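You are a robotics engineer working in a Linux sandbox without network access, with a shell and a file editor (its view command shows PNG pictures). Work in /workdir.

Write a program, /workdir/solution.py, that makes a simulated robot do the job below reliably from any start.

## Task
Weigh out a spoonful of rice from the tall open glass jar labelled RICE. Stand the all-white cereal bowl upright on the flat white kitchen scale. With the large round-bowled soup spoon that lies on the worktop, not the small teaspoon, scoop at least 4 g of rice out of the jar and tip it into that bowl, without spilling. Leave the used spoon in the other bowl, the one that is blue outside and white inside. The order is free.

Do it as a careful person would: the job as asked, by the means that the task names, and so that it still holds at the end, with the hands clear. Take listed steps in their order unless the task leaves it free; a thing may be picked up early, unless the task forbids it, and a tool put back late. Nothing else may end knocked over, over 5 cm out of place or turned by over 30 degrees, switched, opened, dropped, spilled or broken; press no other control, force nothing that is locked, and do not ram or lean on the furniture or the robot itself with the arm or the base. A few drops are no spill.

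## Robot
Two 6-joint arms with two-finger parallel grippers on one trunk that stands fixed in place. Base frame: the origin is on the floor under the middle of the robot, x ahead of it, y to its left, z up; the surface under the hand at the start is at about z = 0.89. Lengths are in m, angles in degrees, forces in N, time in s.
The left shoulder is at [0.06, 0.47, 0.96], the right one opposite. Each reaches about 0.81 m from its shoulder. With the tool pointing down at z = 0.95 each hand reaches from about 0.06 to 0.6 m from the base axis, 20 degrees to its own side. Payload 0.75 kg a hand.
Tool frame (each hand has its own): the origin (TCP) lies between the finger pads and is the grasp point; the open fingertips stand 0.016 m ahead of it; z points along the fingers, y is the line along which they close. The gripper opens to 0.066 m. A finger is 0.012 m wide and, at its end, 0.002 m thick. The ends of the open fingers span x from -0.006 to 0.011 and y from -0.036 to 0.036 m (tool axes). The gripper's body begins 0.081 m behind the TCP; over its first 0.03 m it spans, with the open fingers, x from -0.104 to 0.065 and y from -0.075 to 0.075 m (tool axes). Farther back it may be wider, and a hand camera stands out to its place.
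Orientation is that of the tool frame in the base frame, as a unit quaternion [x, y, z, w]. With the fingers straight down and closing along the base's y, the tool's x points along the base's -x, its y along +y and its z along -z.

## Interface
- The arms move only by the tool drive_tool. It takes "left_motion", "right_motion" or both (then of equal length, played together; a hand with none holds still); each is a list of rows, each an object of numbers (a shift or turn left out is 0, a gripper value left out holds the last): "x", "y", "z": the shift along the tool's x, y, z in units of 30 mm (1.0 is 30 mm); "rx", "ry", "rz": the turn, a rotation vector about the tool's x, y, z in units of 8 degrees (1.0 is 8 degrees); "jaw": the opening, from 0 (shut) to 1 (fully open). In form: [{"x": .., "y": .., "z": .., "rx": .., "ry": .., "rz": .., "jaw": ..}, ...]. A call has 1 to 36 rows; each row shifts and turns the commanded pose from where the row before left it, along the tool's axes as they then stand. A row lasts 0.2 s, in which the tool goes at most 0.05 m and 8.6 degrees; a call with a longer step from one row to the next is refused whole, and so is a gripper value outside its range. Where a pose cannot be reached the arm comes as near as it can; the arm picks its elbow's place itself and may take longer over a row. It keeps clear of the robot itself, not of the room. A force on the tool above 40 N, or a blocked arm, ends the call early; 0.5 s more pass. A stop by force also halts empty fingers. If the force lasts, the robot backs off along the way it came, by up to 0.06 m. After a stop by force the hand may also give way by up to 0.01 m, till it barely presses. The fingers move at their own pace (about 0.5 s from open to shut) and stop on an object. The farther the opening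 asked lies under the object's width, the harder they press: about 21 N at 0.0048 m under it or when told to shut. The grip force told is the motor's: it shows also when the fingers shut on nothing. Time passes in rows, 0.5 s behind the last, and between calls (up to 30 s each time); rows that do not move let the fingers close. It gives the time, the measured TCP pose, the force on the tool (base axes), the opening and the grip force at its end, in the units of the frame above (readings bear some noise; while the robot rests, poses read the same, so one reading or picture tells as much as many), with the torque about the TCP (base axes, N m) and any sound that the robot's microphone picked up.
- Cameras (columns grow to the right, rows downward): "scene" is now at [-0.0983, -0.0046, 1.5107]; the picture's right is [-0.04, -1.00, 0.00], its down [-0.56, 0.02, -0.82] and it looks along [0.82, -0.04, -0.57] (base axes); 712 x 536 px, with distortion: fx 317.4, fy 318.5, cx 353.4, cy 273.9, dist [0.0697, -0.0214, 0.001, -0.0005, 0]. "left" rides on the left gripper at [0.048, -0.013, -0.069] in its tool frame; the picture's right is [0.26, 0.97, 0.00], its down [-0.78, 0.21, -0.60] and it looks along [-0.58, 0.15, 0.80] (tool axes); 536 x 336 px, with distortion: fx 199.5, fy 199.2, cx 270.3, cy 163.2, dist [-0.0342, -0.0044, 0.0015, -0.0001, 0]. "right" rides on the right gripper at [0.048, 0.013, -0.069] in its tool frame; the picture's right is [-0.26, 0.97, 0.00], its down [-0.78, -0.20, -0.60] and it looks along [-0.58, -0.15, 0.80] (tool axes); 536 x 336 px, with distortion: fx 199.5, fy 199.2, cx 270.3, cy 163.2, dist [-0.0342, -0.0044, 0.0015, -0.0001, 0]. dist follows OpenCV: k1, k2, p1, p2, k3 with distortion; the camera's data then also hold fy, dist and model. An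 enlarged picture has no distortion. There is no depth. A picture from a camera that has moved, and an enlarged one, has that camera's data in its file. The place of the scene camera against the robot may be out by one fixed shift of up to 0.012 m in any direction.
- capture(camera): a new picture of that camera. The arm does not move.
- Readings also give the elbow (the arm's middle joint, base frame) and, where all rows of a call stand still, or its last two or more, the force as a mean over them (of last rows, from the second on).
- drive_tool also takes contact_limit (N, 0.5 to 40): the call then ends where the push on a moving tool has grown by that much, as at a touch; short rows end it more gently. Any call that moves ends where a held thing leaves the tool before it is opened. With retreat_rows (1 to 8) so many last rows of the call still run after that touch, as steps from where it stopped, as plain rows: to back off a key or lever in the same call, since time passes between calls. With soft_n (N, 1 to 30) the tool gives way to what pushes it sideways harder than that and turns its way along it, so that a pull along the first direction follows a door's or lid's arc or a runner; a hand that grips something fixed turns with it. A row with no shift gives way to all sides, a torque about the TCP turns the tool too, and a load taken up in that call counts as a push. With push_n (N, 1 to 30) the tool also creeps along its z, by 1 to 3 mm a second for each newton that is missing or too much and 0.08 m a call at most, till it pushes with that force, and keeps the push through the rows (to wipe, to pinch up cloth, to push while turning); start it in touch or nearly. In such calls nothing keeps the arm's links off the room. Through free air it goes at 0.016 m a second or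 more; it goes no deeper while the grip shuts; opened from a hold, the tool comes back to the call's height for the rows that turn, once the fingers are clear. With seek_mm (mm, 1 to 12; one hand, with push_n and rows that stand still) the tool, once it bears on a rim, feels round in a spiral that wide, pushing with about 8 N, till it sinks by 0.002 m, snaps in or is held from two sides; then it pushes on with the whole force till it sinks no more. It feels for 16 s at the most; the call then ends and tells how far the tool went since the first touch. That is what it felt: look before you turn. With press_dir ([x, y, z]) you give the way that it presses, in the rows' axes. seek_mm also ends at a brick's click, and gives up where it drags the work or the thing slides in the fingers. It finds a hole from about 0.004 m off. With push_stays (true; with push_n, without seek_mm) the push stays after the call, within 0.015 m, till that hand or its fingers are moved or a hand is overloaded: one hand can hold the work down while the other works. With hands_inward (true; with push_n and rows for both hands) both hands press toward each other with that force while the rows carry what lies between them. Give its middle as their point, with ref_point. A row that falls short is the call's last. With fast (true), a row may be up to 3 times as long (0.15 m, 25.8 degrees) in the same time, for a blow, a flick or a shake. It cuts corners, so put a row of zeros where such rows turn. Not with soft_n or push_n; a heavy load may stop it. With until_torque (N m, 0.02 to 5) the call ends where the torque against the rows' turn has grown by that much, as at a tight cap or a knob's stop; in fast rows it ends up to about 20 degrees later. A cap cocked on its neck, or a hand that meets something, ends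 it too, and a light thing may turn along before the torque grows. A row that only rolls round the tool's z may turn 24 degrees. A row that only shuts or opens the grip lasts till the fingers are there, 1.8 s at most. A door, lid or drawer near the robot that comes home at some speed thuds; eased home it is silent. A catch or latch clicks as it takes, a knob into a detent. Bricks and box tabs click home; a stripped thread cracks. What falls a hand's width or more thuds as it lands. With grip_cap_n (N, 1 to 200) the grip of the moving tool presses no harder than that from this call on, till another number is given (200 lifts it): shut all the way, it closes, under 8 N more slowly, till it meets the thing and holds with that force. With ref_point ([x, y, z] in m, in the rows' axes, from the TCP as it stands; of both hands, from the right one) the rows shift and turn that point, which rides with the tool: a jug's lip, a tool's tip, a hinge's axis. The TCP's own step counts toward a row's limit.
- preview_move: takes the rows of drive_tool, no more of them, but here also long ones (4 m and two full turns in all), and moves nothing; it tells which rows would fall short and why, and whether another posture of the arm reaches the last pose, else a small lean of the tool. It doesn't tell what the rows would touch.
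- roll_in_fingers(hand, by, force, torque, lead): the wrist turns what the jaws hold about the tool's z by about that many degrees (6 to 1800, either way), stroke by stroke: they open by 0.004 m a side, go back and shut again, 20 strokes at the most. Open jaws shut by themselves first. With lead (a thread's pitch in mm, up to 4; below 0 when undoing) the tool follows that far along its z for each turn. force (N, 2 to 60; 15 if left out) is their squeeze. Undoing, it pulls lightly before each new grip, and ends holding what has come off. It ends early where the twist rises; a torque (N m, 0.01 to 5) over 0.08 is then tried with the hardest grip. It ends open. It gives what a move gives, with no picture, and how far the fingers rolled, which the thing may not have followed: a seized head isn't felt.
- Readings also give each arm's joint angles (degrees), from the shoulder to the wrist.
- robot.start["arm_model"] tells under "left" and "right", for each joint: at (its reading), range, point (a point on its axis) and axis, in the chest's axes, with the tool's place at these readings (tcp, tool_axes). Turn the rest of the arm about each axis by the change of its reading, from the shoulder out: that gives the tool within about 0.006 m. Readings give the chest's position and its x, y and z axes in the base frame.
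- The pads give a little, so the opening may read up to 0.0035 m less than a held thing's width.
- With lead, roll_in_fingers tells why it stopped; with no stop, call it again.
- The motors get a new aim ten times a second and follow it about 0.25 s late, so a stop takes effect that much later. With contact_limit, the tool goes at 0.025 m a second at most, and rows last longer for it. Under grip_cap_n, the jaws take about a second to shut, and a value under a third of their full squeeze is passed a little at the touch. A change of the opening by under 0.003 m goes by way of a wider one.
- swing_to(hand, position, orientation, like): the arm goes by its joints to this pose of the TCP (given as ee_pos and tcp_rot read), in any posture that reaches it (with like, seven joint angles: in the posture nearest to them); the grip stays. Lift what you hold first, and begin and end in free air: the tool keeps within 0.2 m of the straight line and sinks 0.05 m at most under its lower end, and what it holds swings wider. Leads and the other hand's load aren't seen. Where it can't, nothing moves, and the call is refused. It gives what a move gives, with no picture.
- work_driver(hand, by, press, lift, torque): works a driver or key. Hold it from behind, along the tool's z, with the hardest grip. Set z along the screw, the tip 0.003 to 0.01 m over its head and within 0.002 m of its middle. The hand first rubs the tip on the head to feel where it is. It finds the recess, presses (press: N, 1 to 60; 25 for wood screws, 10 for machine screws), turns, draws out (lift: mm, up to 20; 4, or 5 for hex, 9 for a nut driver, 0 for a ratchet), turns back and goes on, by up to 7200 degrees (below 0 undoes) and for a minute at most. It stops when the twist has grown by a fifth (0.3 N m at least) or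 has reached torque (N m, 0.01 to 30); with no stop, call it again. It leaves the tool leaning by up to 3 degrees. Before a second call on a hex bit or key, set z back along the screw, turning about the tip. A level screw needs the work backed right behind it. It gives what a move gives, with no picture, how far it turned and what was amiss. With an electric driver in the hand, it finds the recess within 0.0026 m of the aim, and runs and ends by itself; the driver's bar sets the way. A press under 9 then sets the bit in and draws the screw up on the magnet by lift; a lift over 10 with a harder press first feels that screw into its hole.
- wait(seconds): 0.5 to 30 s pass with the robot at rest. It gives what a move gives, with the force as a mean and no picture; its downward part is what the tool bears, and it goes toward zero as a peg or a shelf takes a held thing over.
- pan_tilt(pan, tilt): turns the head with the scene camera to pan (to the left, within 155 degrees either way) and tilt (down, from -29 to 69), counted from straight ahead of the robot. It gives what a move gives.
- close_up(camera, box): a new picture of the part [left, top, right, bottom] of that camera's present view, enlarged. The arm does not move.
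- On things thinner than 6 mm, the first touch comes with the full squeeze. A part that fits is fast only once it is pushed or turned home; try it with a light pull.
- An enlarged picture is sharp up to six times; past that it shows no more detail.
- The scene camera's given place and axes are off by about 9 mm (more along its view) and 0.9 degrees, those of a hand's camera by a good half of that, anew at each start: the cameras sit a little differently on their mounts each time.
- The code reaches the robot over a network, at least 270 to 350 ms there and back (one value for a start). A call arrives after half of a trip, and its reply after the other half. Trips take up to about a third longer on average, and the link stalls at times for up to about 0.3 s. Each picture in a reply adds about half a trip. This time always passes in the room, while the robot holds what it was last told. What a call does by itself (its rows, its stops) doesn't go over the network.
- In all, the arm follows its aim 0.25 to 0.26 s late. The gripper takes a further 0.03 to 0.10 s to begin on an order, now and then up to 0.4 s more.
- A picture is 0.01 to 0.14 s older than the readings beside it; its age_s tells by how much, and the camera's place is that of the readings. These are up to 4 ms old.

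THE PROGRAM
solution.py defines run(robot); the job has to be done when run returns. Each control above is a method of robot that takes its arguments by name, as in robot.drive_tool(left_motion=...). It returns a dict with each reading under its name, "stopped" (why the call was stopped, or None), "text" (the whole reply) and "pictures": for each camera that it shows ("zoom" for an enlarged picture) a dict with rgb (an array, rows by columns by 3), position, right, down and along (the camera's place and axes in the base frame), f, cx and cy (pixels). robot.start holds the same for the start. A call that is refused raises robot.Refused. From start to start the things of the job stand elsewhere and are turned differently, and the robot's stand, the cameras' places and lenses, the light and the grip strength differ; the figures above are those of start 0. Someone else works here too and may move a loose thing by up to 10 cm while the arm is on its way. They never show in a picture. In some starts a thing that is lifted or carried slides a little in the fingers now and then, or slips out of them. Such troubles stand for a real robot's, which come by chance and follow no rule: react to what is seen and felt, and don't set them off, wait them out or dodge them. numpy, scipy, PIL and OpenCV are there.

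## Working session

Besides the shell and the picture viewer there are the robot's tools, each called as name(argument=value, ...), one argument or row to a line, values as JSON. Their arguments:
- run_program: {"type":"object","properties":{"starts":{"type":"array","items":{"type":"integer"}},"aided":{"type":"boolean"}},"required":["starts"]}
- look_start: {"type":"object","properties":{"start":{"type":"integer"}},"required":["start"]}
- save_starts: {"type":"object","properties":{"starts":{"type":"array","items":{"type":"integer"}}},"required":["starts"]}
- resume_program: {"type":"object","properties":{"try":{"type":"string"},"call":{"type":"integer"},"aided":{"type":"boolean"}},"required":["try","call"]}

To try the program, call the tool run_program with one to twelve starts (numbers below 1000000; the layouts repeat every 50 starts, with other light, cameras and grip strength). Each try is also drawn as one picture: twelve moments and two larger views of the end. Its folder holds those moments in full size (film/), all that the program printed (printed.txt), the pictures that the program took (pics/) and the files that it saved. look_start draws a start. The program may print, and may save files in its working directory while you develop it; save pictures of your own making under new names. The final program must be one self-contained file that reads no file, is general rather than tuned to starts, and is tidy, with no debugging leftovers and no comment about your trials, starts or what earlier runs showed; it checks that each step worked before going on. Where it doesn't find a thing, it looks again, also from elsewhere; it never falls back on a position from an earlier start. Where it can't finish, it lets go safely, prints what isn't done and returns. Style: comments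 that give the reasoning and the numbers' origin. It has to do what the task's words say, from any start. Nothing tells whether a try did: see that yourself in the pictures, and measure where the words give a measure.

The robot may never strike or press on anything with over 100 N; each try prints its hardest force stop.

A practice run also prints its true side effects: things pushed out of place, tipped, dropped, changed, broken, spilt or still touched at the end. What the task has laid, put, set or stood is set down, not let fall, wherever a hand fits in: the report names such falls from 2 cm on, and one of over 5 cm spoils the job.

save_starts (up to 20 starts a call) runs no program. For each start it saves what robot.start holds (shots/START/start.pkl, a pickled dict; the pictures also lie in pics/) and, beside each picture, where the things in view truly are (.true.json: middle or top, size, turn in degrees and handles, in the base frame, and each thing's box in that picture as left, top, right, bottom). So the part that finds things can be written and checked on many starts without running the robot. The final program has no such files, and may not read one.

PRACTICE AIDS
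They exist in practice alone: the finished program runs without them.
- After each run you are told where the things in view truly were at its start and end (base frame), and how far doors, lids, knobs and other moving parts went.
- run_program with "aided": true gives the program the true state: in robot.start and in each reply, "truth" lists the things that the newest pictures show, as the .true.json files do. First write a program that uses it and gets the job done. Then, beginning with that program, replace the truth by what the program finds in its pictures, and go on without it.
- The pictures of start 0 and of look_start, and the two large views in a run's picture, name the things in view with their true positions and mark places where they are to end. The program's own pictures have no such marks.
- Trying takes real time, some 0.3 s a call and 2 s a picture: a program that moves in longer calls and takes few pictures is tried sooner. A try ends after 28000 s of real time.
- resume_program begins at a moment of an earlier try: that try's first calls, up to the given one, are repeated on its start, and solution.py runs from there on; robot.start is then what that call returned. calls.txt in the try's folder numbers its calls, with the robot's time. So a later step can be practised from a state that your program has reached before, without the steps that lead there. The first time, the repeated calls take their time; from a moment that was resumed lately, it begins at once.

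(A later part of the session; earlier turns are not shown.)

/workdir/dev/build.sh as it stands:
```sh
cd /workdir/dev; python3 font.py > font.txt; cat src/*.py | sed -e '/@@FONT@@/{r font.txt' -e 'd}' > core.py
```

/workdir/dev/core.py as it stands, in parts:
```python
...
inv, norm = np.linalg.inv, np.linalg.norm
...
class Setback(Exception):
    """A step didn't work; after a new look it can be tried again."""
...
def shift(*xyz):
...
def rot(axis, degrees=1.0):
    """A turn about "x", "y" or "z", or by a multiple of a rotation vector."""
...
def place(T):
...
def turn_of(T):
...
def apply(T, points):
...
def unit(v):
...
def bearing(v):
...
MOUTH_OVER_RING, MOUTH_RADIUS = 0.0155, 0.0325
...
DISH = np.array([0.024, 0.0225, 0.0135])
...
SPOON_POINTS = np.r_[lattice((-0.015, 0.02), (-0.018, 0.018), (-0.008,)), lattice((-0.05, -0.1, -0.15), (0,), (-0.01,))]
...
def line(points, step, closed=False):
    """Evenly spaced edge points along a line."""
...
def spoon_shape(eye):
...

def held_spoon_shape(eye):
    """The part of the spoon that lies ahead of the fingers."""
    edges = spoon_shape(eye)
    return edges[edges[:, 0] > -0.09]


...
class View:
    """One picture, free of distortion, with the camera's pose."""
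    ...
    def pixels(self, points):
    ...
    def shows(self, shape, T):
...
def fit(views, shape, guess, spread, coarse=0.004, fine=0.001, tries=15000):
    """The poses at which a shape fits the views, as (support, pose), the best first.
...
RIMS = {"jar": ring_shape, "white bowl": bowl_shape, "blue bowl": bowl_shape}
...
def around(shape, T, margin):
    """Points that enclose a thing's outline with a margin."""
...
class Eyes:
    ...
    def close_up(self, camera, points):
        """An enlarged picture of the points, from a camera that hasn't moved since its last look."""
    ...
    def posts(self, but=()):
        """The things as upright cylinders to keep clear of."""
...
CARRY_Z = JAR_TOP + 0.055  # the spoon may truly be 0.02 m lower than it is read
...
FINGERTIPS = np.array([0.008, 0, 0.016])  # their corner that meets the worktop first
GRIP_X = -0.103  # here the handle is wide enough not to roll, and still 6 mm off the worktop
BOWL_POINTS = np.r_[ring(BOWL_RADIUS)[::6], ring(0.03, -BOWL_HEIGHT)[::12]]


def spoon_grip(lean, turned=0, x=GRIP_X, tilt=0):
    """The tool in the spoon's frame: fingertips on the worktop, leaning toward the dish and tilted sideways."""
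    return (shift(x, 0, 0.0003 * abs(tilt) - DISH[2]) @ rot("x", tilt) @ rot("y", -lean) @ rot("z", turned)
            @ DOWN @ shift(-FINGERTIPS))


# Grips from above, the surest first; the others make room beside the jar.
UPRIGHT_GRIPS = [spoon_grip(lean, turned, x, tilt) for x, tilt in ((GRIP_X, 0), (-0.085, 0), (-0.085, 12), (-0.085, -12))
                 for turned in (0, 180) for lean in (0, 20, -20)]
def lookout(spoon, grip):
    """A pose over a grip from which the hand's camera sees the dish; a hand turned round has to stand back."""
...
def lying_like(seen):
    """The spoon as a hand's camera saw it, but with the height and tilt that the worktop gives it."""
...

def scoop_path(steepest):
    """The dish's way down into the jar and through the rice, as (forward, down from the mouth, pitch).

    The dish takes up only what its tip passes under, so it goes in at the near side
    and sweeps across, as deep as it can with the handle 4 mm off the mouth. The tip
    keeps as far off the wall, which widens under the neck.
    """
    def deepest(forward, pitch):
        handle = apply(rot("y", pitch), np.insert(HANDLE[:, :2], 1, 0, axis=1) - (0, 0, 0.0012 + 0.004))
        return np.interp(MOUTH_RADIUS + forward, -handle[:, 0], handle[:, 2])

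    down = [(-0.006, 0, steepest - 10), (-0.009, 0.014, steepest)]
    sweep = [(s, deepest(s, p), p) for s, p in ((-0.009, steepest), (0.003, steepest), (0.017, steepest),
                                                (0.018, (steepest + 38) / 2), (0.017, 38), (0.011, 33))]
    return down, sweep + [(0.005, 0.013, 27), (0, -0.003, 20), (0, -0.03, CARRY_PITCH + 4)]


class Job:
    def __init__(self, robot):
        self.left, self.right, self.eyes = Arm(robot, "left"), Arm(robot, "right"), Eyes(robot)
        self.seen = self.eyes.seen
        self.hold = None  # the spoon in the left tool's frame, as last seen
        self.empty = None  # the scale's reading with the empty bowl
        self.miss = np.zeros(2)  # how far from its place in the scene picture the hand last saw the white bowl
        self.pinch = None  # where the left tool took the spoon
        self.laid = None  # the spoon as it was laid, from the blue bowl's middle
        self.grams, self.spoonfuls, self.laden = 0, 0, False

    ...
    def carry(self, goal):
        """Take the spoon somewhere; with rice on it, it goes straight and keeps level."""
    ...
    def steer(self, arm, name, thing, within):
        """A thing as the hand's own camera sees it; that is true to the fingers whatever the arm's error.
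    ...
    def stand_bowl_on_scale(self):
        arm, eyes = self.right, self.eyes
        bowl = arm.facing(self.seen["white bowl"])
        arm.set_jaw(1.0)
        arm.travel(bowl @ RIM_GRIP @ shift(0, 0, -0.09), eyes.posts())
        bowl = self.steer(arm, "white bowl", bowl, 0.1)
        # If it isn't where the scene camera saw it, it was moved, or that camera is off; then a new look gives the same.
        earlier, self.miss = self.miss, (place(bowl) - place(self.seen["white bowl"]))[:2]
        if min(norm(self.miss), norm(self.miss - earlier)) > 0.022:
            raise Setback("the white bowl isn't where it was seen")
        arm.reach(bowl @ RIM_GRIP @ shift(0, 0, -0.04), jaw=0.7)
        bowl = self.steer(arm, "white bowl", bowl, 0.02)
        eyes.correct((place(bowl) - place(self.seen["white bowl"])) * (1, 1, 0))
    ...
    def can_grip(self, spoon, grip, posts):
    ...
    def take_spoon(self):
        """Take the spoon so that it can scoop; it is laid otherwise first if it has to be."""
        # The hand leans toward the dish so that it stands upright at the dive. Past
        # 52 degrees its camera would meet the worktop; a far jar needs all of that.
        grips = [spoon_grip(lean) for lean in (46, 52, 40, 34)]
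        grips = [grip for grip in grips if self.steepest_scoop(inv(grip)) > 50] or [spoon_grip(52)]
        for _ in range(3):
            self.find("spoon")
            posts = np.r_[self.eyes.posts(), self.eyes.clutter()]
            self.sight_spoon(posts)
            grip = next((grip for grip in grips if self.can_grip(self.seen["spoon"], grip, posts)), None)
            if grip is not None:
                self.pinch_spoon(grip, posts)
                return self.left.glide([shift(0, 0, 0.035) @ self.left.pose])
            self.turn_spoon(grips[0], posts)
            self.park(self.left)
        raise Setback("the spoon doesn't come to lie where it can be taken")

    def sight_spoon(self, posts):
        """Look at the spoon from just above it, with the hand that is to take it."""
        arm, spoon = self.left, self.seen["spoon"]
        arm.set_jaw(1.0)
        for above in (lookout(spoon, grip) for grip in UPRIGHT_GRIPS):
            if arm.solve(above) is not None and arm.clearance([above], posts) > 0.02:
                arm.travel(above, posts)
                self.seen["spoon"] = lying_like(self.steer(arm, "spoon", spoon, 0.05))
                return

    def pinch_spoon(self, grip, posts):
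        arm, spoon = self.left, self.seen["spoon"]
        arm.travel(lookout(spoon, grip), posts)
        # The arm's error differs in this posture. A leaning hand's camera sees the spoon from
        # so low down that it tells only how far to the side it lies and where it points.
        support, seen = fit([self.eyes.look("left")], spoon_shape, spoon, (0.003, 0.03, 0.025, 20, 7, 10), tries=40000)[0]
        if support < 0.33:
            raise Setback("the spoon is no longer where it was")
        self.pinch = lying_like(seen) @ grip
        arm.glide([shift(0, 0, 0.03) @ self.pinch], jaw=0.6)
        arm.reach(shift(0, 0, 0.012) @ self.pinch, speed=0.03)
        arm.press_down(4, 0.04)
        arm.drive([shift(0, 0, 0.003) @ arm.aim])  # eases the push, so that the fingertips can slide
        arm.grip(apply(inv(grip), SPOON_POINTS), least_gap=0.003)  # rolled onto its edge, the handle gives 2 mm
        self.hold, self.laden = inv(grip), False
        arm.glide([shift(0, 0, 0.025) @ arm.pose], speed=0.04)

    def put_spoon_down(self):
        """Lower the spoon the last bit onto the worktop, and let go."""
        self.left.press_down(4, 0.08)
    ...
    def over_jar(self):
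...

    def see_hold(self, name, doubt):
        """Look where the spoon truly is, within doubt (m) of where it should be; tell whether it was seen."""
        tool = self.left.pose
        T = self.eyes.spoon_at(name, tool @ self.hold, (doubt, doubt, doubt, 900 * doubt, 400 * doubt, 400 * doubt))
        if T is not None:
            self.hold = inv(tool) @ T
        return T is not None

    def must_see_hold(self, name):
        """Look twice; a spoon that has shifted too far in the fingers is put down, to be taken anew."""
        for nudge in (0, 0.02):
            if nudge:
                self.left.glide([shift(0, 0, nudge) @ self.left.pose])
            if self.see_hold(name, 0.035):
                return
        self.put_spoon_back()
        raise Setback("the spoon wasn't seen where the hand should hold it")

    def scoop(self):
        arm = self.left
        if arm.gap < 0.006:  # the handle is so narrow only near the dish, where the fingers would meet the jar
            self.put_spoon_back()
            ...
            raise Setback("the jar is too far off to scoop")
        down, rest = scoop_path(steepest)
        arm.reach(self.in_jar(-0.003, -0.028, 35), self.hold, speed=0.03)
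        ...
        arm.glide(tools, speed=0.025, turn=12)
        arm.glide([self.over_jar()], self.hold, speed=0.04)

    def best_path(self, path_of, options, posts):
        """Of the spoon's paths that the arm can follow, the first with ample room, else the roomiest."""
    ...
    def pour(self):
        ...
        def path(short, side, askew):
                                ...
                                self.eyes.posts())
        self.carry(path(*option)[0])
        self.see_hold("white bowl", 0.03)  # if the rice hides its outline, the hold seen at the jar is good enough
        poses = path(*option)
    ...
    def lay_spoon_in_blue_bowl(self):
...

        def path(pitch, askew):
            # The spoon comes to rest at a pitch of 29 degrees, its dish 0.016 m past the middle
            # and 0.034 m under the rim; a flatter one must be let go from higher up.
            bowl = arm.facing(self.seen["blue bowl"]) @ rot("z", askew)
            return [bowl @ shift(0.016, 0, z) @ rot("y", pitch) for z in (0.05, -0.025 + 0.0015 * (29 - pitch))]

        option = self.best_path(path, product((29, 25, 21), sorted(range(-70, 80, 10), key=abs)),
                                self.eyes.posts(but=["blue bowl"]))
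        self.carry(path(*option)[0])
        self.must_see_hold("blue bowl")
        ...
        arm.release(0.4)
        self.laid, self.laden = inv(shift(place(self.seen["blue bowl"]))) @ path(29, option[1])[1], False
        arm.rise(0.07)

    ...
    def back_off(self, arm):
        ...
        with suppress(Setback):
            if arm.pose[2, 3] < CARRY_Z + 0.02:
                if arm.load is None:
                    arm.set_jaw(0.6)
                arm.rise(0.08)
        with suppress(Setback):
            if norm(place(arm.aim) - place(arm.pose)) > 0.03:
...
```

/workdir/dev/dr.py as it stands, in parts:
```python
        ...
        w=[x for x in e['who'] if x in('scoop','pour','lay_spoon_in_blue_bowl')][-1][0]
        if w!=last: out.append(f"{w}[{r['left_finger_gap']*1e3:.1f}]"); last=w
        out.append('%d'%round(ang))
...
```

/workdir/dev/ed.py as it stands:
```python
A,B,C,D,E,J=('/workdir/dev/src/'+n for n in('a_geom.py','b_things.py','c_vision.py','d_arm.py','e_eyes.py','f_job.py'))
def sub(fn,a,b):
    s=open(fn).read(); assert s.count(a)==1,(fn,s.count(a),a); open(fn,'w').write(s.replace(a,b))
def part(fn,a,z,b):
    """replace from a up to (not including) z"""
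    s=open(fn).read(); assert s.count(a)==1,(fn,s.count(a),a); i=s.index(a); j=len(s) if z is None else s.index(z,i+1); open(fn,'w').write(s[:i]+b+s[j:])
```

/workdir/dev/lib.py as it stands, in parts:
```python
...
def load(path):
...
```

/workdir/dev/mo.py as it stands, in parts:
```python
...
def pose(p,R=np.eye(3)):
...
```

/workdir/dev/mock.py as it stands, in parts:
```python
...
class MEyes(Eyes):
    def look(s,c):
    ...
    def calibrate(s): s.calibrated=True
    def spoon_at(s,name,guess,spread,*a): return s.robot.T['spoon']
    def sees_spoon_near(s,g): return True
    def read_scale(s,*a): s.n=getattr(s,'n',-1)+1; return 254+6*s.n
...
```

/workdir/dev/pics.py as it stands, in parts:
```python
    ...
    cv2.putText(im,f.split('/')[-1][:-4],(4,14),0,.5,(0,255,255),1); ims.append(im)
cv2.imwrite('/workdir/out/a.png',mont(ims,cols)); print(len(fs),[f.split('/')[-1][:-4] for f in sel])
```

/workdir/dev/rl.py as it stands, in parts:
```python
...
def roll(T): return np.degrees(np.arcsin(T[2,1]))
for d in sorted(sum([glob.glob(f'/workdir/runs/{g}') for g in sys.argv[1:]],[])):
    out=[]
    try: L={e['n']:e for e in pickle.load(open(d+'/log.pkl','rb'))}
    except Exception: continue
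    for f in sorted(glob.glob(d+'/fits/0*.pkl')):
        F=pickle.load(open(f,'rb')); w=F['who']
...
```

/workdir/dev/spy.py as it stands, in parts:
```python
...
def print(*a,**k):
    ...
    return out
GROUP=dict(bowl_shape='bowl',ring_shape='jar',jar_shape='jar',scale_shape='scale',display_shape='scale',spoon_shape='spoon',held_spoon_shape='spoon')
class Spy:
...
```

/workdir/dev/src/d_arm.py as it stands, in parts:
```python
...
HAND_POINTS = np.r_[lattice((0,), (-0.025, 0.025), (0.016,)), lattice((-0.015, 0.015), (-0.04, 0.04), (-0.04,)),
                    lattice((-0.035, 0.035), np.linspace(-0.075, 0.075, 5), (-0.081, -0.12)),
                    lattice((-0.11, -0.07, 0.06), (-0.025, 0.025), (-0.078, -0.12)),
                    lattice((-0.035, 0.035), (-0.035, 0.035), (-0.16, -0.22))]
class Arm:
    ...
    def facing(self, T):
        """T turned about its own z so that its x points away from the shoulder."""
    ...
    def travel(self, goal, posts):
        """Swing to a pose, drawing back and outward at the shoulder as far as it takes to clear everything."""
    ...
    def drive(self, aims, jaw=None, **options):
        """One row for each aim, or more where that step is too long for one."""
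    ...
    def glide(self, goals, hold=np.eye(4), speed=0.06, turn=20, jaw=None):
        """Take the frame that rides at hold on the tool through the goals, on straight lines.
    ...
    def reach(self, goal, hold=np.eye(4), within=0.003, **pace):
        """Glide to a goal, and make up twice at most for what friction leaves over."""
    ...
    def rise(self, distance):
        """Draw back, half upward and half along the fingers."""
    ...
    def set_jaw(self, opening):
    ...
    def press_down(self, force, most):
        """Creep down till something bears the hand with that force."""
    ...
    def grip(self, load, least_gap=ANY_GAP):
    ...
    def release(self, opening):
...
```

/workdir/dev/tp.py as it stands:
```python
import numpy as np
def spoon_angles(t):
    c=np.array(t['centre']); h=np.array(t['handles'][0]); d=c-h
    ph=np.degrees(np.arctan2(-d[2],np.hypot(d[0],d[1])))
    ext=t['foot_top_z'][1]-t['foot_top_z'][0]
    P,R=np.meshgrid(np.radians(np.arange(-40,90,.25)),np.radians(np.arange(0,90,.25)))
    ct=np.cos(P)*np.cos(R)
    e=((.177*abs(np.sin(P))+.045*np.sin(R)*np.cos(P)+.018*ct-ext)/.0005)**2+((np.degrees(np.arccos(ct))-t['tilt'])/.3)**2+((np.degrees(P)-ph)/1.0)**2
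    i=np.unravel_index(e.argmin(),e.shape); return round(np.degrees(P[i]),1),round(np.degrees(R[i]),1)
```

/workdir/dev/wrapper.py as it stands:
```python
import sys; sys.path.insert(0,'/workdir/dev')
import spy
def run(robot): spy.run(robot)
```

```bash
cd /workdir/dev; cat > ft.py <<'E'
import sys,pickle,glob,numpy as np
from core import *
tiles=[]
for d in ['026_start127','026_start114','029_start119','029_start115','029_start113','029_start120']:
    d='/workdir/runs/'+d; L={e['n']:e for e in pickle.load(open(d+'/log.pkl','rb'))}
    fs=[F for F in (pickle.load(open(f,'rb')) for f in sorted(glob.glob(d+'/fits/0*.pkl'))) if F['shape']=='held_spoon_shape' and 'scoop' in F['who']]
    F=fs[1]; T=F['res'][0][1]; p=dict(F['pics'][0]); p['rgb']=cv2.imread(d+'/'+p['rgb'])[:,:,::-1]
    v=View(p,np.eye(4)); v.pose=p['pose']; im=v.rgb[:,:,::-1].copy(); k=4
    gap=max([e for e in L.values() if e['n']<p['call'] and 'left_finger_gap' in e['r']],key=lambda e:e['n'])['r']['left_finger_gap']
    c=v.pixels(apply(T,(-.085,0,-.004))); s=v.f/norm(place(T)-place(v.pose))*.045
    M=np.float32([[1,0,s-c[0]],[0,1,s*.75-c[1]]])*(260/s); im=cv2.warpAffine(im,M,(520,390),flags=cv2.INTER_CUBIC); im=np.uint8(255*(im/255.)**.6)
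    for x in range(-120,-50,10):
        a,b=[(M@np.r_[v.pixels(apply(T,(x/1e3,-.004,z))),1]).astype(int) for z in(-.0135,-.017)]
        cv2.line(im,tuple(a),tuple(b),(0,255,255),1); cv2.putText(im,str(-x),tuple(b+(-10,14)),0,.45,(0,0,255))
    cv2.putText(im,'%s gap %.1f'%(d[-3:],gap*1e3),(5,18),0,.6,(0,255,255),2); tiles.append(im)
cv2.imwrite('/workdir/out/a.png',np.vstack([np.hstack(tiles[:3]),np.hstack(tiles[3:])]))
E
python3 ft.py
```

```text
(no output)
```

View /workdir/out/a.png

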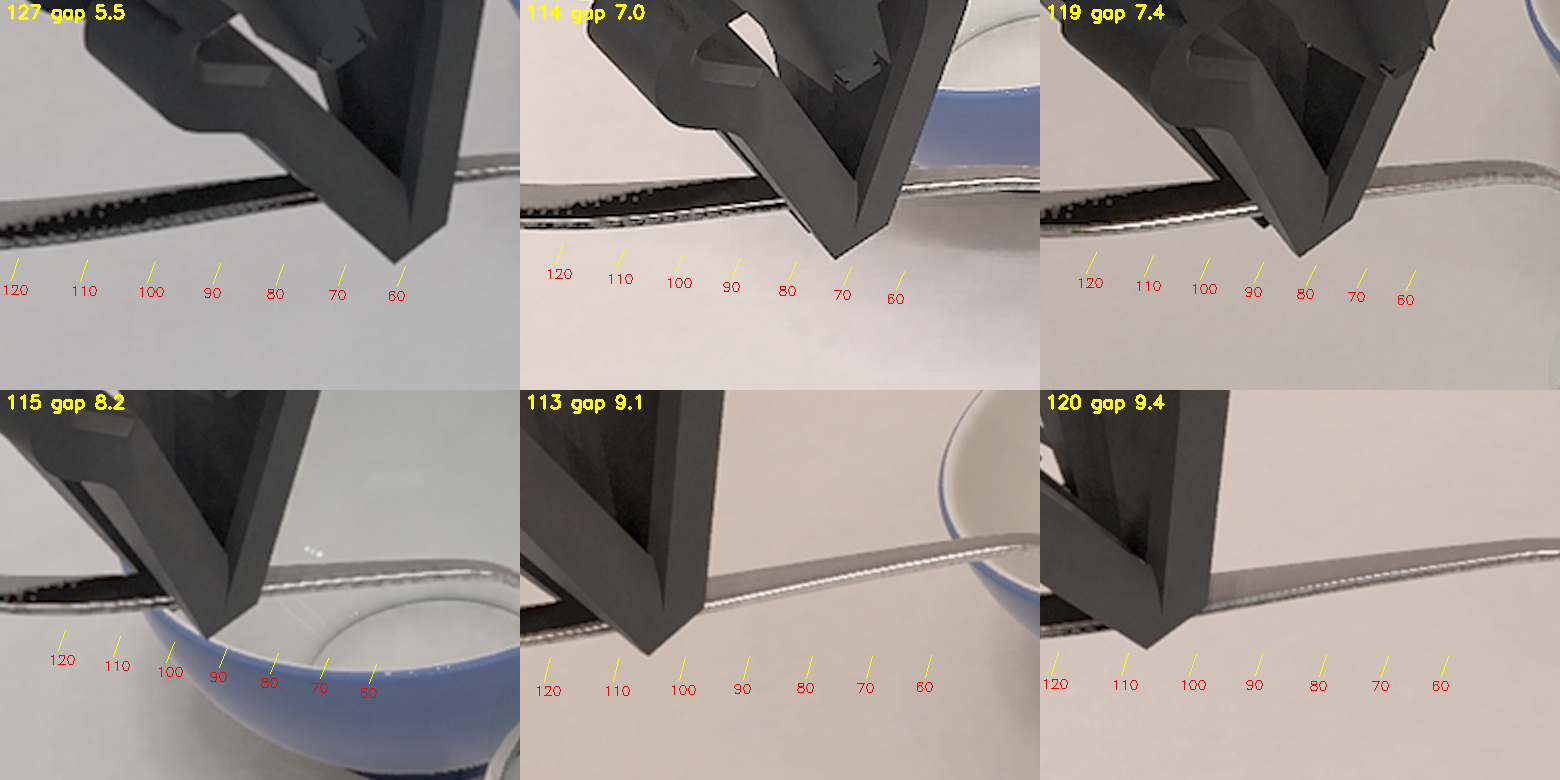

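```bash
cd /workdir/dev; cat > pl.py <<'E'
import sys,pickle,glob,numpy as np
from core import *
import core
np.set_printoptions(precision=0,suppress=True,linewidth=200)
def laden_shape(eye):
    e=held_spoon_shape(eye); e=e[e[:,0]>-0.07]
    far=(e[:,0]>-0.024)&((e[:,:2]*unit(eye[:2])).sum(1)<-0.002)&(e[:,2]>-0.002)
    return e[~far]
def short_shape(eye):
    e=spoon_shape(eye); return e[e[:,0]>-0.07]
for d in sorted(sum([glob.glob(f'/workdir/runs/{g}') for g in sys.argv[1:]],[])):
    for f in sorted(glob.glob(d+'/fits/0*.pkl')):
        F=pickle.load(open(f,'rb'))
        if F['shape']!='held_spoon_shape' or 'pour' not in F['who']: continue
        vs=[]
        for p in F['pics']:
            p=dict(p); p['rgb']=cv2.imread(d+'/'+p['rgb'])[:,:,::-1]; v=View(p,np.eye(4)); v.pose=p['pose']; v.eye=place(v.pose); vs.append(v)
        o=''
        for sh in (short_shape,laden_shape):
            r=fit(vs,sh,F['guess'],(.02,.02,.02,18,8,8),tries=20000)[0]
            w=fit(vs,sh,F['guess']@shift(-.09,0,0)@rot('y',28)@shift(.09,0,0),(.02,.02,.02,18,8,8),tries=20000)[0]
            o+=' | %.2f wrong %.2f off %s pitch %.0f'%(r[0],w[0],(place(r[1])-place(F['guess']))*1e3,turn_of(inv(F['true'])@r[1])[1] if F['true'] is not None else 99)
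        print(d[-3:],'%.2f'%F['res'][0][0],o)
E
time python3 pl.py '02[89]*'
```

```text
100 0.45  | 0.45 wrong 0.27 off [8. 4. 1.] pitch -4 | 0.48 wrong 0.32 off [8. 4. 0.] pitch 2
100 0.49  | 0.50 wrong 0.32 off [ 8.  8. -9.] pitch -2 | 0.56 wrong 0.34 off [ 6.  8. -7.] pitch -2
100 0.45  | 0.52 wrong 0.23 off [ 9.  5. -3.] pitch 3 | 0.60 wrong 0.27 off [ 9.  6. -3.] pitch 3
108 0.38  | 0.39 wrong 0.35 off [ 4. 10. -5.] pitch 1 | 0.42 wrong 0.29 off [ 4. 14. -4.] pitch 1
112 0.38  | 0.39 wrong 0.42 off [-1. -1. -5.] pitch -5 | 0.41 wrong 0.40 off [-3.  8. -8.] pitch 2
123 0.52  | 0.54 wrong 0.21 off [-1.  1.  4.] pitch -2 | 0.58 wrong 0.21 off [-1.  1.  4.] pitch 2
134 0.59  | 0.55 wrong 0.33 off [-1.  2.  1.] pitch -2 | 0.63 wrong 0.35 off [-1.  2.  1.] pitch -1
139 0.54  | 0.52 wrong 0.26 off [-1. -1.  5.] pitch -0 | 0.63 wrong 0.27 off [-5. -1.  9.] pitch -5
109 0.62  | 0.62 wrong 0.26 off [-4. -1.  2.] pitch 0 | 0.75 wrong 0.24 off [-4. -0.  2.] pitch 2
111 0.27  | 0.28 wrong 0.37 off [-11.  -9.   8.] pitch -9 | 0.30 wrong 0.30 off [-9.  2.  8.] pitch -7
113 0.60  | 0.57 wrong 0.34 off [ 4.  1. -0.] pitch -1 | 0.69 wrong 0.35 off [ 5.  1. -1.] pitch 0
115 0.49  | 0.50 wrong 0.24 off [10.  6.  5.] pitch 1 | 0.54 wrong 0.22 off [10.  6.  6.] pitch 1
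118 0.56  | 0.59 wrong 0.31 off [ 2.  7. -2.] pitch -2 | 0.67 wrong 0.35 off [ 2.  7. -2.] pitch -2
119 0.39  | 0.42 wrong 0.18 off [5. 5. 8.] pitch 3 | 0.51 wrong 0.24 off [5. 5. 8.] pitch -1
120 0.61  | 0.62 wrong 0.36 off [-4. -6. -3.] pitch -3 | 0.70 wrong 0.42 off [-4. -6. -4.] pitch -3
122 0.46  | 0.47 wrong 0.36 off [-1.  9. -9.] pitch -4 | 0.55 wrong 0.37 off [-1.  9. -8.] pitch -2
real	0m44.199s
user	0m46.540s
sys	0m3.743s
```

```bash
cd /workdir/dev; cp -r src src_v30; cat > p6.py <<'E'
from ed import *
sub(B,"    return edges[edges[:, 0] > -0.09]\n",'''    return edges[edges[:, 0] > -0.072]


def laden_spoon_shape(eye):
    """The same without the dish's far rim, which the rice hides."""
    edges = held_spoon_shape(eye)
    return edges[(edges[:, 0] < -DISH[0]) | (edges[:, :2] @ unit(eye[:2]) > -0.002) | (edges[:, 2] < -0.002)]
''')
part(E,"    def spoon_at(","    def sees_spoon_near",'''    def spoon_at(self, name, shape, guesses, doubt):
        """The held spoon's pose over a rim, within doubt (m) of a guess, or None; the rim must still be in place."""
        rim = self.seen[name]
        points = np.vstack([around(RIMS[name], rim, 0.015)] + [around(shape, guess, doubt) for guess in guesses])
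        views = [self.close_up(camera, points) for camera in ("scene", "right")]
        support, T = fit(views, RIMS[name], rim, (0.015, 0.015, 0, 0, 0, 0), tries=1000)[0]
        if support < 0.4:
            raise Setback(f"the {name} is no longer where it was")
        self.seen[name] = T
        spread = doubt * np.array([1, 1, 1, 900, 400, 400])  # a spoon rolls more easily than it turns
        support, T = max((fit(views, shape, guess, spread, tries=40000)[0] for guess in guesses), key=lambda f: f[0])
        if (name, shape) == ("jar", held_spoon_shape):  # the dive leaves only millimetres: each camera must show it well
            support = min(view.shows(shape, T) for view in views)
        return T if support > 0.4 else None

''')
sub(J,"GRIP_X = -0.103  # here the handle is wide enough not to roll, and still 6 mm off the worktop\n",
'''# Where the fingertips take the handle. Farther back, the laden spoon sinks about a weak grip
# (at -0.103 even the empty one needs 14 of its 21 N); farther forward, they meet the jar's mouth.
GRIP_X = -0.085
''')
sub(J,'''def spoon_grip(''','''def held_at(gap):
    """Where the fingertips are along the spoon, told by the width of its tapered handle."""
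    return np.interp(gap, (0.0055, 0.0073, 0.0082, 0.0093, 0.0105), (-0.062, -0.080, -0.094, -0.107, -0.120))


def fingertip_height(x, pitch):
    """How far fingertips at x lie above the dish's middle; they reach as far under the handle as the dish does."""
    return apply(rot("y", pitch), (x, 0, -DISH[2]))[2]


def spoon_grip(''')
sub(J,"((GRIP_X, 0), (-0.085, 0), (-0.085, 12), (-0.085, -12))","((GRIP_X, 0), (-0.103, 0), (GRIP_X, 12), (GRIP_X, -12))")
sub(J,'''def scoop_path(steepest):''','''def roll_of(spoon):
    return np.degrees(np.arcsin(spoon[2, 1]))


def scoop_path(steepest, x=GRIP_X):''')
sub(J,'''    and sweeps across, as deep as it can with the handle 4 mm off the mouth. The tip
    keeps as far off the wall, which widens under the neck.
''','''    and sweeps across, as deep as it can with the handle and the fingertips at x 4 mm off
    the mouth. The tip keeps as far off the wall, which widens under the neck.
''')
sub(J,"        return np.interp(MOUTH_RADIUS + forward, -handle[:, 0], handle[:, 2])\n",
"        return min(np.interp(MOUTH_RADIUS + forward, -handle[:, 0], handle[:, 2]), fingertip_height(x, pitch) - 0.004)\n")
sub(J,"        self.pinch = None  # where","        self.roll = 0.0  # how far the lying spoon is rolled; it also rests at 17 degrees either way\n        self.pinch = None  # where")
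sub(J,'''                self.pinch_spoon(grip, posts)
                return self.left.glide([shift(0, 0, 0.035) @ self.left.pose])
''','''                self.pinch_spoon(grip, posts, corrections=2)
                return self.left.glide([shift(0, 0, 0.035) @ self.left.pose])
''')
sub(J,'''        arm.set_jaw(1.0)
        for above in (lookout''','''        self.roll = 0.0
        arm.set_jaw(1.0)
        for above in (lookout''')
sub(J,'''                self.seen["spoon"] = lying_like(self.steer(arm, "spoon", spoon, 0.05))
                return
''','''                seen = self.steer(arm, "spoon", spoon, 0.05)
                self.seen["spoon"], self.roll = lying_like(seen), roll_of(seen)
                return
''')
part(J,"    def pinch_spoon(","    def put_spoon_down(",'''    def pinch_spoon(self, grip, posts, corrections=0):
        """Lift the spoon off the worktop; a grip that feels 7 mm off GRIP_X is corrected so many times."""
        arm, spoon = self.left, self.seen["spoon"]
        arm.travel(lookout(spoon, grip), posts)
        # The arm's error differs in this posture. A leaning hand's camera sees the spoon from
        # so low down that it doesn't tell how far ahead it lies.
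        support, seen = fit([self.eyes.look("left")], spoon_shape, spoon, (0.003, 0.03, 0.025, 20, 7, 10), tries=40000)[0]
        if support < 0.33:
            raise Setback("the spoon is no longer where it was")
        # A handle pinched over 14 degrees askew slowly rolls onto its edge, so the hand tilts with it if it can.
        spoon, roll = lying_like(seen), np.clip((self.roll + roll_of(seen)) / 2, -13, 13)
        tilt = next((tilt for tilt in (roll, roll / 2) if self.can_grip(spoon, rot("x", tilt) @ grip, posts)), 0)
        self.pinch = spoon @ rot("x", tilt) @ grip
        arm.glide([shift(0, 0, 0.03) @ self.pinch], jaw=0.6)
        for left in range(corrections, -1, -1):
            self.close_on_handle(apply(inv(grip), SPOON_POINTS))
            miss = GRIP_X - held_at(arm.gap)
            if abs(miss) < 0.007 or not left:
                break
            arm.release(0.4)
            arm.glide([shift(0, 0, 0.01) @ arm.pose], speed=0.03)
            self.pinch = shift(miss * spoon[:3, 0]) @ self.pinch
        self.hold, self.laden = inv(grip), False
        arm.glide([shift(0, 0, 0.025) @ arm.pose], speed=0.04)

    def close_on_handle(self, load):
        """Feel for the worktop twice: a tilted hand gets lower once its fingers are nearly shut."""
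        arm = self.left
        arm.reach(shift(0, 0, 0.012) @ self.pinch, speed=0.03)
        for opening in (0.25, None):
            arm.press_down(4, 0.04)
            arm.drive([shift(0, 0, 0.003) @ arm.aim])  # eases the push, so that the fingertips can slide
            if opening:
                arm.set_jaw(opening)
        arm.grip(load, least_gap=0.003)  # rolled onto its edge, the handle gives 2 mm

''')
part(J,"    def see_hold(","    def must_see_hold(",'''    def see_hold(self, name, doubt):
        """Look where the spoon truly is, within doubt (m) of where it should be; tell whether it was seen."""
        tool = self.left.pose
        T = self.eyes.spoon_at(name, held_spoon_shape, [tool @ self.hold], doubt)
        if T is not None:
            self.hold = inv(tool) @ T
        return T is not None

    def see_laden_dish(self, name):
        """The same with rice on the spoon, which may have sunk it about the fingers.

        Only the dish's place is taken over: levelled again, such a spoon would sink on till it fell.
        """
        tool, fingers = self.left.pose, shift(GRIP_X, 0, 0)
        guesses = [tool @ self.hold @ fingers @ rot("y", sunk) @ inv(fingers) for sunk in (0, 22)]
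        T = self.eyes.spoon_at(name, laden_spoon_shape, guesses, 0.03)
        if T is not None:
            self.hold = shift(place(inv(tool) @ T) - place(self.hold)) @ self.hold
        return T is not None

''')
sub(J,"if arm.gap < 0.006:  # the handle is so narrow only near the dish, where the fingers would meet the jar","if held_at(arm.gap) > -0.07:  # then the dish would hardly reach the rice")
sub(J,"down, rest = scoop_path(steepest)","down, rest = scoop_path(steepest, held_at(arm.gap))")
sub(J,'''        arm.glide([self.over_jar()], self.hold, speed=0.04)

''','''        # A dish that is still in the mouth would pull the jar over on the way to the bowl.
        arm.glide([shift(0, 0, 0.02) @ self.over_jar()], self.hold, speed=0.04)
        if not self.see_laden_dish("jar"):
            arm.glide([shift(0, 0, 0.04) @ arm.pose], speed=0.04)

''')
sub(J,'''self.see_hold("white bowl", 0.03)  # if''','''self.see_laden_dish("white bowl")  # if''')
part(J,'''        def path(pitch, askew):''','''        self.carry(path(*option)[0])
        self.must_see_hold("blue bowl")''','''        def path(pitch, askew):
            # The dish goes down to 6 mm over where it will rest, as far as the fingertips keep 8 mm over the rim.
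            low = max(-0.028, 0.008 - fingertip_height(held_at(arm.gap), pitch))
            bowl = arm.facing(self.seen["blue bowl"]) @ rot("z", askew)
            return [bowl @ shift(0.013, 0, z) @ rot("y", pitch) for z in (0.05, low)]

        option = self.best_path(path, product((36, 31, 26, 21), sorted(range(-70, 80, 10), key=abs)),
                                self.eyes.posts(but=["blue bowl"]))
''')
sub(J,'''        self.laid, self.laden = inv(shift(place(self.seen["blue bowl"]))) @ path(29, option[1])[1], False
''','''        self.laid, self.laden = rot("z", bearing(inside[:2, 0])) @ RESTING, False
''')
sub(J,"BOWL_POINTS = ",'RESTING = shift(0.016, 0, -0.034) @ rot("y", 29)  # how the spoon comes to lie in a bowl, its handle on the rim\nBOWL_POINTS = ')
sub(J,'''            if arm.pose[2, 3] < CARRY_Z + 0.02:
                if arm.load is None:
                    arm.set_jaw(0.6)
                arm.rise(0.08)
''','''            lowest = apply(arm.pose, HAND_POINTS if arm.load is None else arm.load)[:, 2].min()
            if lowest < CARRY_Z:
                if arm.load is None:
                    arm.set_jaw(0.6)
                arm.rise(min(CARRY_Z + 0.02 - lowest, 0.12))
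''')
E
python3 p6.py; sh build.sh; sed -i "s/held_spoon_shape='spoon')/held_spoon_shape='spoon',laden_spoon_shape='spoon')/" spy.py; cat mock.py
```

```text
"""kinematic mock: checks planning logic for all layouts"""
import sys,pickle,json,time,traceback
import core
from core import *
from feas import layout
np.set_printoptions(precision=4,suppress=True,linewidth=200)
class Robot:
    class Refused(Exception): pass
    def __init__(s,n,jit=None):
        s.start=pickle.load(open(f'/workdir/shots/{n}/start.pkl','rb')); L=layout(n)
        s.T={'white bowl':shift(L['W'][:2],.951),'blue bowl':shift(L['B'][:2],.951),'jar':shift(L['jar'][:2],1.0325),'scale':shift(L['pan']),'spoon':shift(L['sp'][:2],.9035)@rot('z',L['yaw'])@shift(.064,0,0)}
        if jit is not None: jit(s.T)
        s.mug=(L['pan'][0]+.232,L['pan'][1]+.64)
        s.arm={h:Arm(s,h) for h in('left','right')}; s.held={}; s.gap=dict(left=.066,right=.066); s.t=0; s.calls=0; s.pinches=0; s.minc=1; s.maxroll=0
    def reply(s):
        r={'stopped':None}; s.calls+=1
        for h,a in s.arm.items():
            r[h+'_ee_pos']=place(a.pose);r[h+'_tcp_rot']=Rotation.from_matrix(a.pose[:3,:3]).as_quat();r[h+'_finger_gap']=s.gap[h];r[h+'_finger_force']=25;r[h+'_joint angles']=np.insert(a.joints*a.signs,2,0)
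        return r
    def setp(s,h,T,q):
        a=s.arm[h]; a.pose=T;a.joints=q
        if h in s.held: s.T[s.held[h][0]]=T@s.held[h][1]
        s.minc=min(s.minc,a.clearance([T],[(*s.T['jar'][:2,3],.045,1.048),(*s.mug,.04,.985)]) if apart(T@shift(0,0,0),s.T['jar'])>.125 else 1)
    def swing_to(s,hand,position,orientation,like):
        a=s.arm[hand]; q=np.delete(like,2)*a.signs
        for p in np.linspace(a.joints,q,10): s.setp(hand,a.tool_at(p),p)
        s.t+=2.5; return s.reply()
    def pan_tilt(s,**k): return s.reply()
    def drive_tool(s,push_n=None,press_dir=None,**k):
        (key,rows),=k.items(); h=key[:-7]; a=s.arm[h]; assert 1<=len(rows)<=36
        for r in rows:
            d=np.array([r[c] for c in 'xyz'])*.03; w=np.array([r[c] for c in('rx','ry','rz')])*8
            assert norm(d)<=.05 and norm(w)<=8.6,(d,w)
            T=a.pose@shift(d)@rot(w); q=a.solve(T,a.joints[3],0); q=a.solve(T,None,0) if q is None else q; assert q is not None
            s.maxroll=max(s.maxroll,abs(q[3]-a.joints[3])); s.minp=min(getattr(s,'minp',99),abs(q[4])); s.setp(h,T,q)
            if 'jaw' in r:
                n='spoon' if h=='left' else 'white bowl'
                if r['jaw']==0: s.gap[h]=.008; s.pinches+=(h not in s.held); s.held.setdefault(h,(n,inv(T)@s.T[n]))
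                else: s.gap[h]=.066*r['jaw']; s.held.pop(h,None)
        if push_n:
            dz=apply(a.pose,(.008,0,.016))[2]-.89 if h=='left' else s.T['white bowl'][2,3]-.969
            T=shift(0,0,-min(dz,.02))@a.pose; s.setp(h,T,a.solve(T,a.joints[3],0))
        s.t+=.2*len(rows)+1; return s.reply()
class MEyes(Eyes):
    def look(s,c):
        class V: eye=np.array([-.1,0,1.5])
        s.wide[c]=V; return V
    def search(s,name,camera):
        T=s.robot.T[name]; eye=np.array([-.1,0,1.5]); ray=place(T)-eye; z=TABLE+KINDS[name].height
        s.seen[name]=shift(eye+ray*(z-eye[2])/ray[2])@rot('z',bearing(T[:2,0])); return True
    def clutter(s): return np.array([(*s.robot.mug,.05,.99)])
    def calibrate(s): s.calibrated=True
    def spoon_at(s,name,guess,spread,*a): return s.robot.T['spoon']
    def sees_spoon_near(s,g): return True
    def read_scale(s,*a): s.n=getattr(s,'n',-1)+1; return 254+6*s.n
core.Eyes=MEyes
Job.steer=lambda s,arm,shape,thing,*a,**k: thing
core.fit=lambda v,sh,g,*a,**k:[(.9,g)]
def one(n,jit=None):
    r=Robot(n,jit); j=Job(r); t=time.time(); info=[]
    bp=j.best_path; j.best_path=lambda *a,**k:(info.append(bp(*a,**k)),info[-1])[1]
    sp=core.scoop_path; sc=j.scoop; j.scoop=lambda:(sc(),info.append(j.steepest_scoop(j.hold)))
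    pp=j.pinch_spoon; j.pinch_spoon=lambda g,p:(info.append(('lean',round(np.degrees(np.arcsin(g[0,2]))),int(g[1,1]))),pp(g,p))
    try: j.carry_on(); res='ok' if j.carry_on() else 'again'
    except Setback as e: res='FAIL '+str(e)+' '+str([f.name for f in traceback.extract_tb(e.__traceback__)][2:])
    print(n,res,'pinches',r.pinches-1,info,'t',int(r.t),'calls',r.calls,'minc',round(r.minc,3),'roll/row',int(r.maxroll),'minp',int(r.minp),'cpu',round(time.time()-t),flush=True)
if __name__=='__main__':
    for n in (map(int,sys.argv[1:]) if sys.argv[1:] else range(50)): one(n)
```

```bash
cd /workdir/dev; sed -i "s/j.pinch_spoon=lambda g,p:(\(.*\),pp(g,p))/j.pinch_spoon=lambda g,p,**k:(\1,pp(g,p,**k))/; s/s.gap\[h\]=.008;/s.gap[h]=.0076;/" mock.py; (python3 mock.py $(seq 0 24) > m_a.txt & python3 mock.py $(seq 25 49) > m_b.txt; wait); cat m_a.txt m_b.txt | sed -E "s/\('lean', //g; s/ t [0-9]+ calls [0-9]+//; s/ cpu.*//" | cut -c1-130
```

```text
0 ok pinches 2 [0, 1), 52, 1), 45, (0.03, 1, 20), (26, -10)] minc 0.039 roll/row 3 minp 29
1 ok pinches 1 [46, 1), 51, (0.01, 1, 30), (26, 0)] minc 0.053 roll/row 3 minp 47
2 ok pinches 1 [46, 1), 53, (0.01, 1, 40), (36, 0)] minc 0.048 roll/row 4 minp 45
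3 ok pinches 1 [46, 1), 53, (0.01, 1, 30), (36, 0)] minc 0.055 roll/row 3 minp 51
4 ok pinches 1 [46, 1), 53, (0.01, 1, 30), (36, 0)] minc 0.037 roll/row 3 minp 48
5 ok pinches 2 [0, 1), 46, 1), 53, (0.01, 1, 30), (36, -10)] minc 0.038 roll/row 3 minp 27
6 ok pinches 1 [46, 1), 53, (0.01, 1, 20), (36, 0)] minc 0.034 roll/row 4 minp 45
7 ok pinches 1 [46, 1), 53, (0.01, 1, 20), (36, 0)] minc 0.047 roll/row 4 minp 44
8 ok pinches 1 [46, 1), 53, (0.03, 1, 40), (36, 0)] minc 0.074 roll/row 5 minp 47
9 ok pinches 1 [46, 1), 53, (0.01, 1, 10), (31, -20)] minc 0.045 roll/row 7 minp 26
10 ok pinches 2 [0, -1), 46, 1), 53, (0.01, 1, 30), (36, 0)] minc 0.05 roll/row 4 minp 28
11 ok pinches 1 [46, 1), 53, (0.03, 1, 30), (36, -10)] minc 0.039 roll/row 3 minp 44
12 ok pinches 2 [0, -1), 46, 1), 53, (0.01, 1, 30), (36, 0)] minc 0.043 roll/row 3 minp 47
13 ok pinches 1 [46, 1), 53, (0.01, 1, 10), (36, 0)] minc 0.029 roll/row 8 minp 24
14 ok pinches 1 [46, 1), 53, (0.01, 1, 30), (36, 0)] minc 0.059 roll/row 10 minp 13
15 ok pinches 1 [52, 1), 53, (0.01, 1, 30), (31, 0)] minc 0.049 roll/row 4 minp 46
16 ok pinches 2 [0, 1), 46, 1), 53, (0.01, 1, 20), (36, 0)] minc 0.03 roll/row 4 minp 46
17 ok pinches 1 [34, 1), 51, (0.01, 1, 20), (31, 0)] minc 0.036 roll/row 5 minp 16
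18 ok pinches 1 [46, 1), 53, (0.01, 1, 10), (31, 0)] minc 0.036 roll/row 7 minp 39
19 ok pinches 1 [46, 1), 53, (0.01, 1, 20), (36, 0)] minc 0.054 roll/row 4 minp 45
20 ok pinches 1 [46, 1), 53, (0.01, 1, 20), (36, 0)] minc 0.032 roll/row 4 minp 38
21 ok pinches 2 [0, 1), 46, 1), 53, (0.03, 1, 30), (36, 0)] minc 0.049 roll/row 4 minp 28
22 ok pinches 1 [46, 1), 53, (0.01, 1, 30), (36, 0)] minc 0.04 roll/row 3 minp 44
23 ok pinches 1 [46, 1), 51, (0.01, 1, 10), (21, -20)] minc 0.029 roll/row 7 minp 17
24 ok pinches 1 [40, 1), 51, (0.01, 1, 20), (31, -30)] minc 0.031 roll/row 4 minp 46
25 ok pinches 1 [46, 1), 53, (0.01, 1, 30), (36, 0)] minc 0.049 roll/row 3 minp 47
26 ok pinches 1 [46, 1), 53, (0.01, 1, 20), (36, 0)] minc 0.027 roll/row 4 minp 44
27 ok pinches 1 [34, 1), 49, (0.01, 1, 30), (31, 0)] minc 0.041 roll/row 4 minp 18
28 ok pinches 2 [0, 1), 46, 1), 53, (0.01, 1, 20), (36, 0)] minc 0.043 roll/row 4 minp 29
29 ok pinches 1 [46, 1), 53, (0.01, 1, 10), (36, 0)] minc 0.025 roll/row 7 minp 27
30 ok pinches 1 [46, 1), 53, (0.01, 1, 20), (31, -20)] minc 0.02 roll/row 4 minp 47
31 ok pinches 1 [46, 1), 53, (0.01, 1, 30), (36, 0)] minc 0.054 roll/row 4 minp 27
32 ok pinches 1 [46, 1), 53, (0.01, 1, 30), (36, 0)] minc 0.034 roll/row 4 minp 34
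33 ok pinches 1 [46, 1), 53, (0.03, 1, 30), (36, 0)] minc 0.053 roll/row 4 minp 30
34 ok pinches 1 [46, 1), 53, (0.01, 1, 20), (31, -10)] minc 0.033 roll/row 4 minp 45
35 ok pinches 1 [46, 1), 53, (0.01, 1, 30), (26, 0)] minc 0.048 roll/row 3 minp 47
36 ok pinches 1 [46, 1), 53, (0.01, 1, 30), (36, 0)] minc 0.075 roll/row 3 minp 48
37 ok pinches 2 [0, 1), 46, 1), 53, (0.01, 1, 30), (36, 0)] minc 0.043 roll/row 4 minp 45
38 ok pinches 1 [46, 1), 51, (0.01, 1, 30), (26, -10)] minc 0.036 roll/row 3 minp 32
39 ok pinches 2 [0, 0), 46, 1), 53, (0.01, 1, 20), (36, 0)] minc 0.025 roll/row 4 minp 30
40 ok pinches 1 [46, 1), 53, (0.01, 1, 30), (31, 0)] minc 0.045 roll/row 3 minp 45
41 ok pinches 2 [0, -1), 46, 1), 53, (0.01, 1, 20), (31, 0)] minc 0.035 roll/row 4 minp 47
42 ok pinches 2 [0, 1), 46, 1), 53, (0.01, 1, 30), (36, 0)] minc 0.029 roll/row 4 minp 29
43 ok pinches 1 [46, 1), 53, (0.01, 1, 30), (36, 0)] minc 0.033 roll/row 3 minp 46
44 ok pinches 1 [46, 1), 53, (0.01, 1, 30), (36, 0)] minc 0.032 roll/row 3 minp 49
45 ok pinches 2 [0, 1), 46, 1), 53, (0.01, 1, 20), (36, 0)] minc 0.064 roll/row 4 minp 45
46 ok pinches 1 [46, 1), 53, (0.01, 1, 30), (36, 0)] minc 0.05 roll/row 4 minp 46
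47 ok pinches 1 [46, 1), 53, (0.01, 1, 40), (36, 0)] minc 0.036 roll/row 4 minp 45
48 ok pinches 1 [34, 1), 53, (0.01, 1, 20), (36, -30)] minc 0.038 roll/row 5 minp 45
49 ok pinches 1 [46, 1), 53, (0.01, 1, 40), (36, 0)] minc 0.052 roll/row 4 minp 46
```

```bash
cd /workdir; cp dev/wrapper.py solution.py
```

```text
(no output)
```

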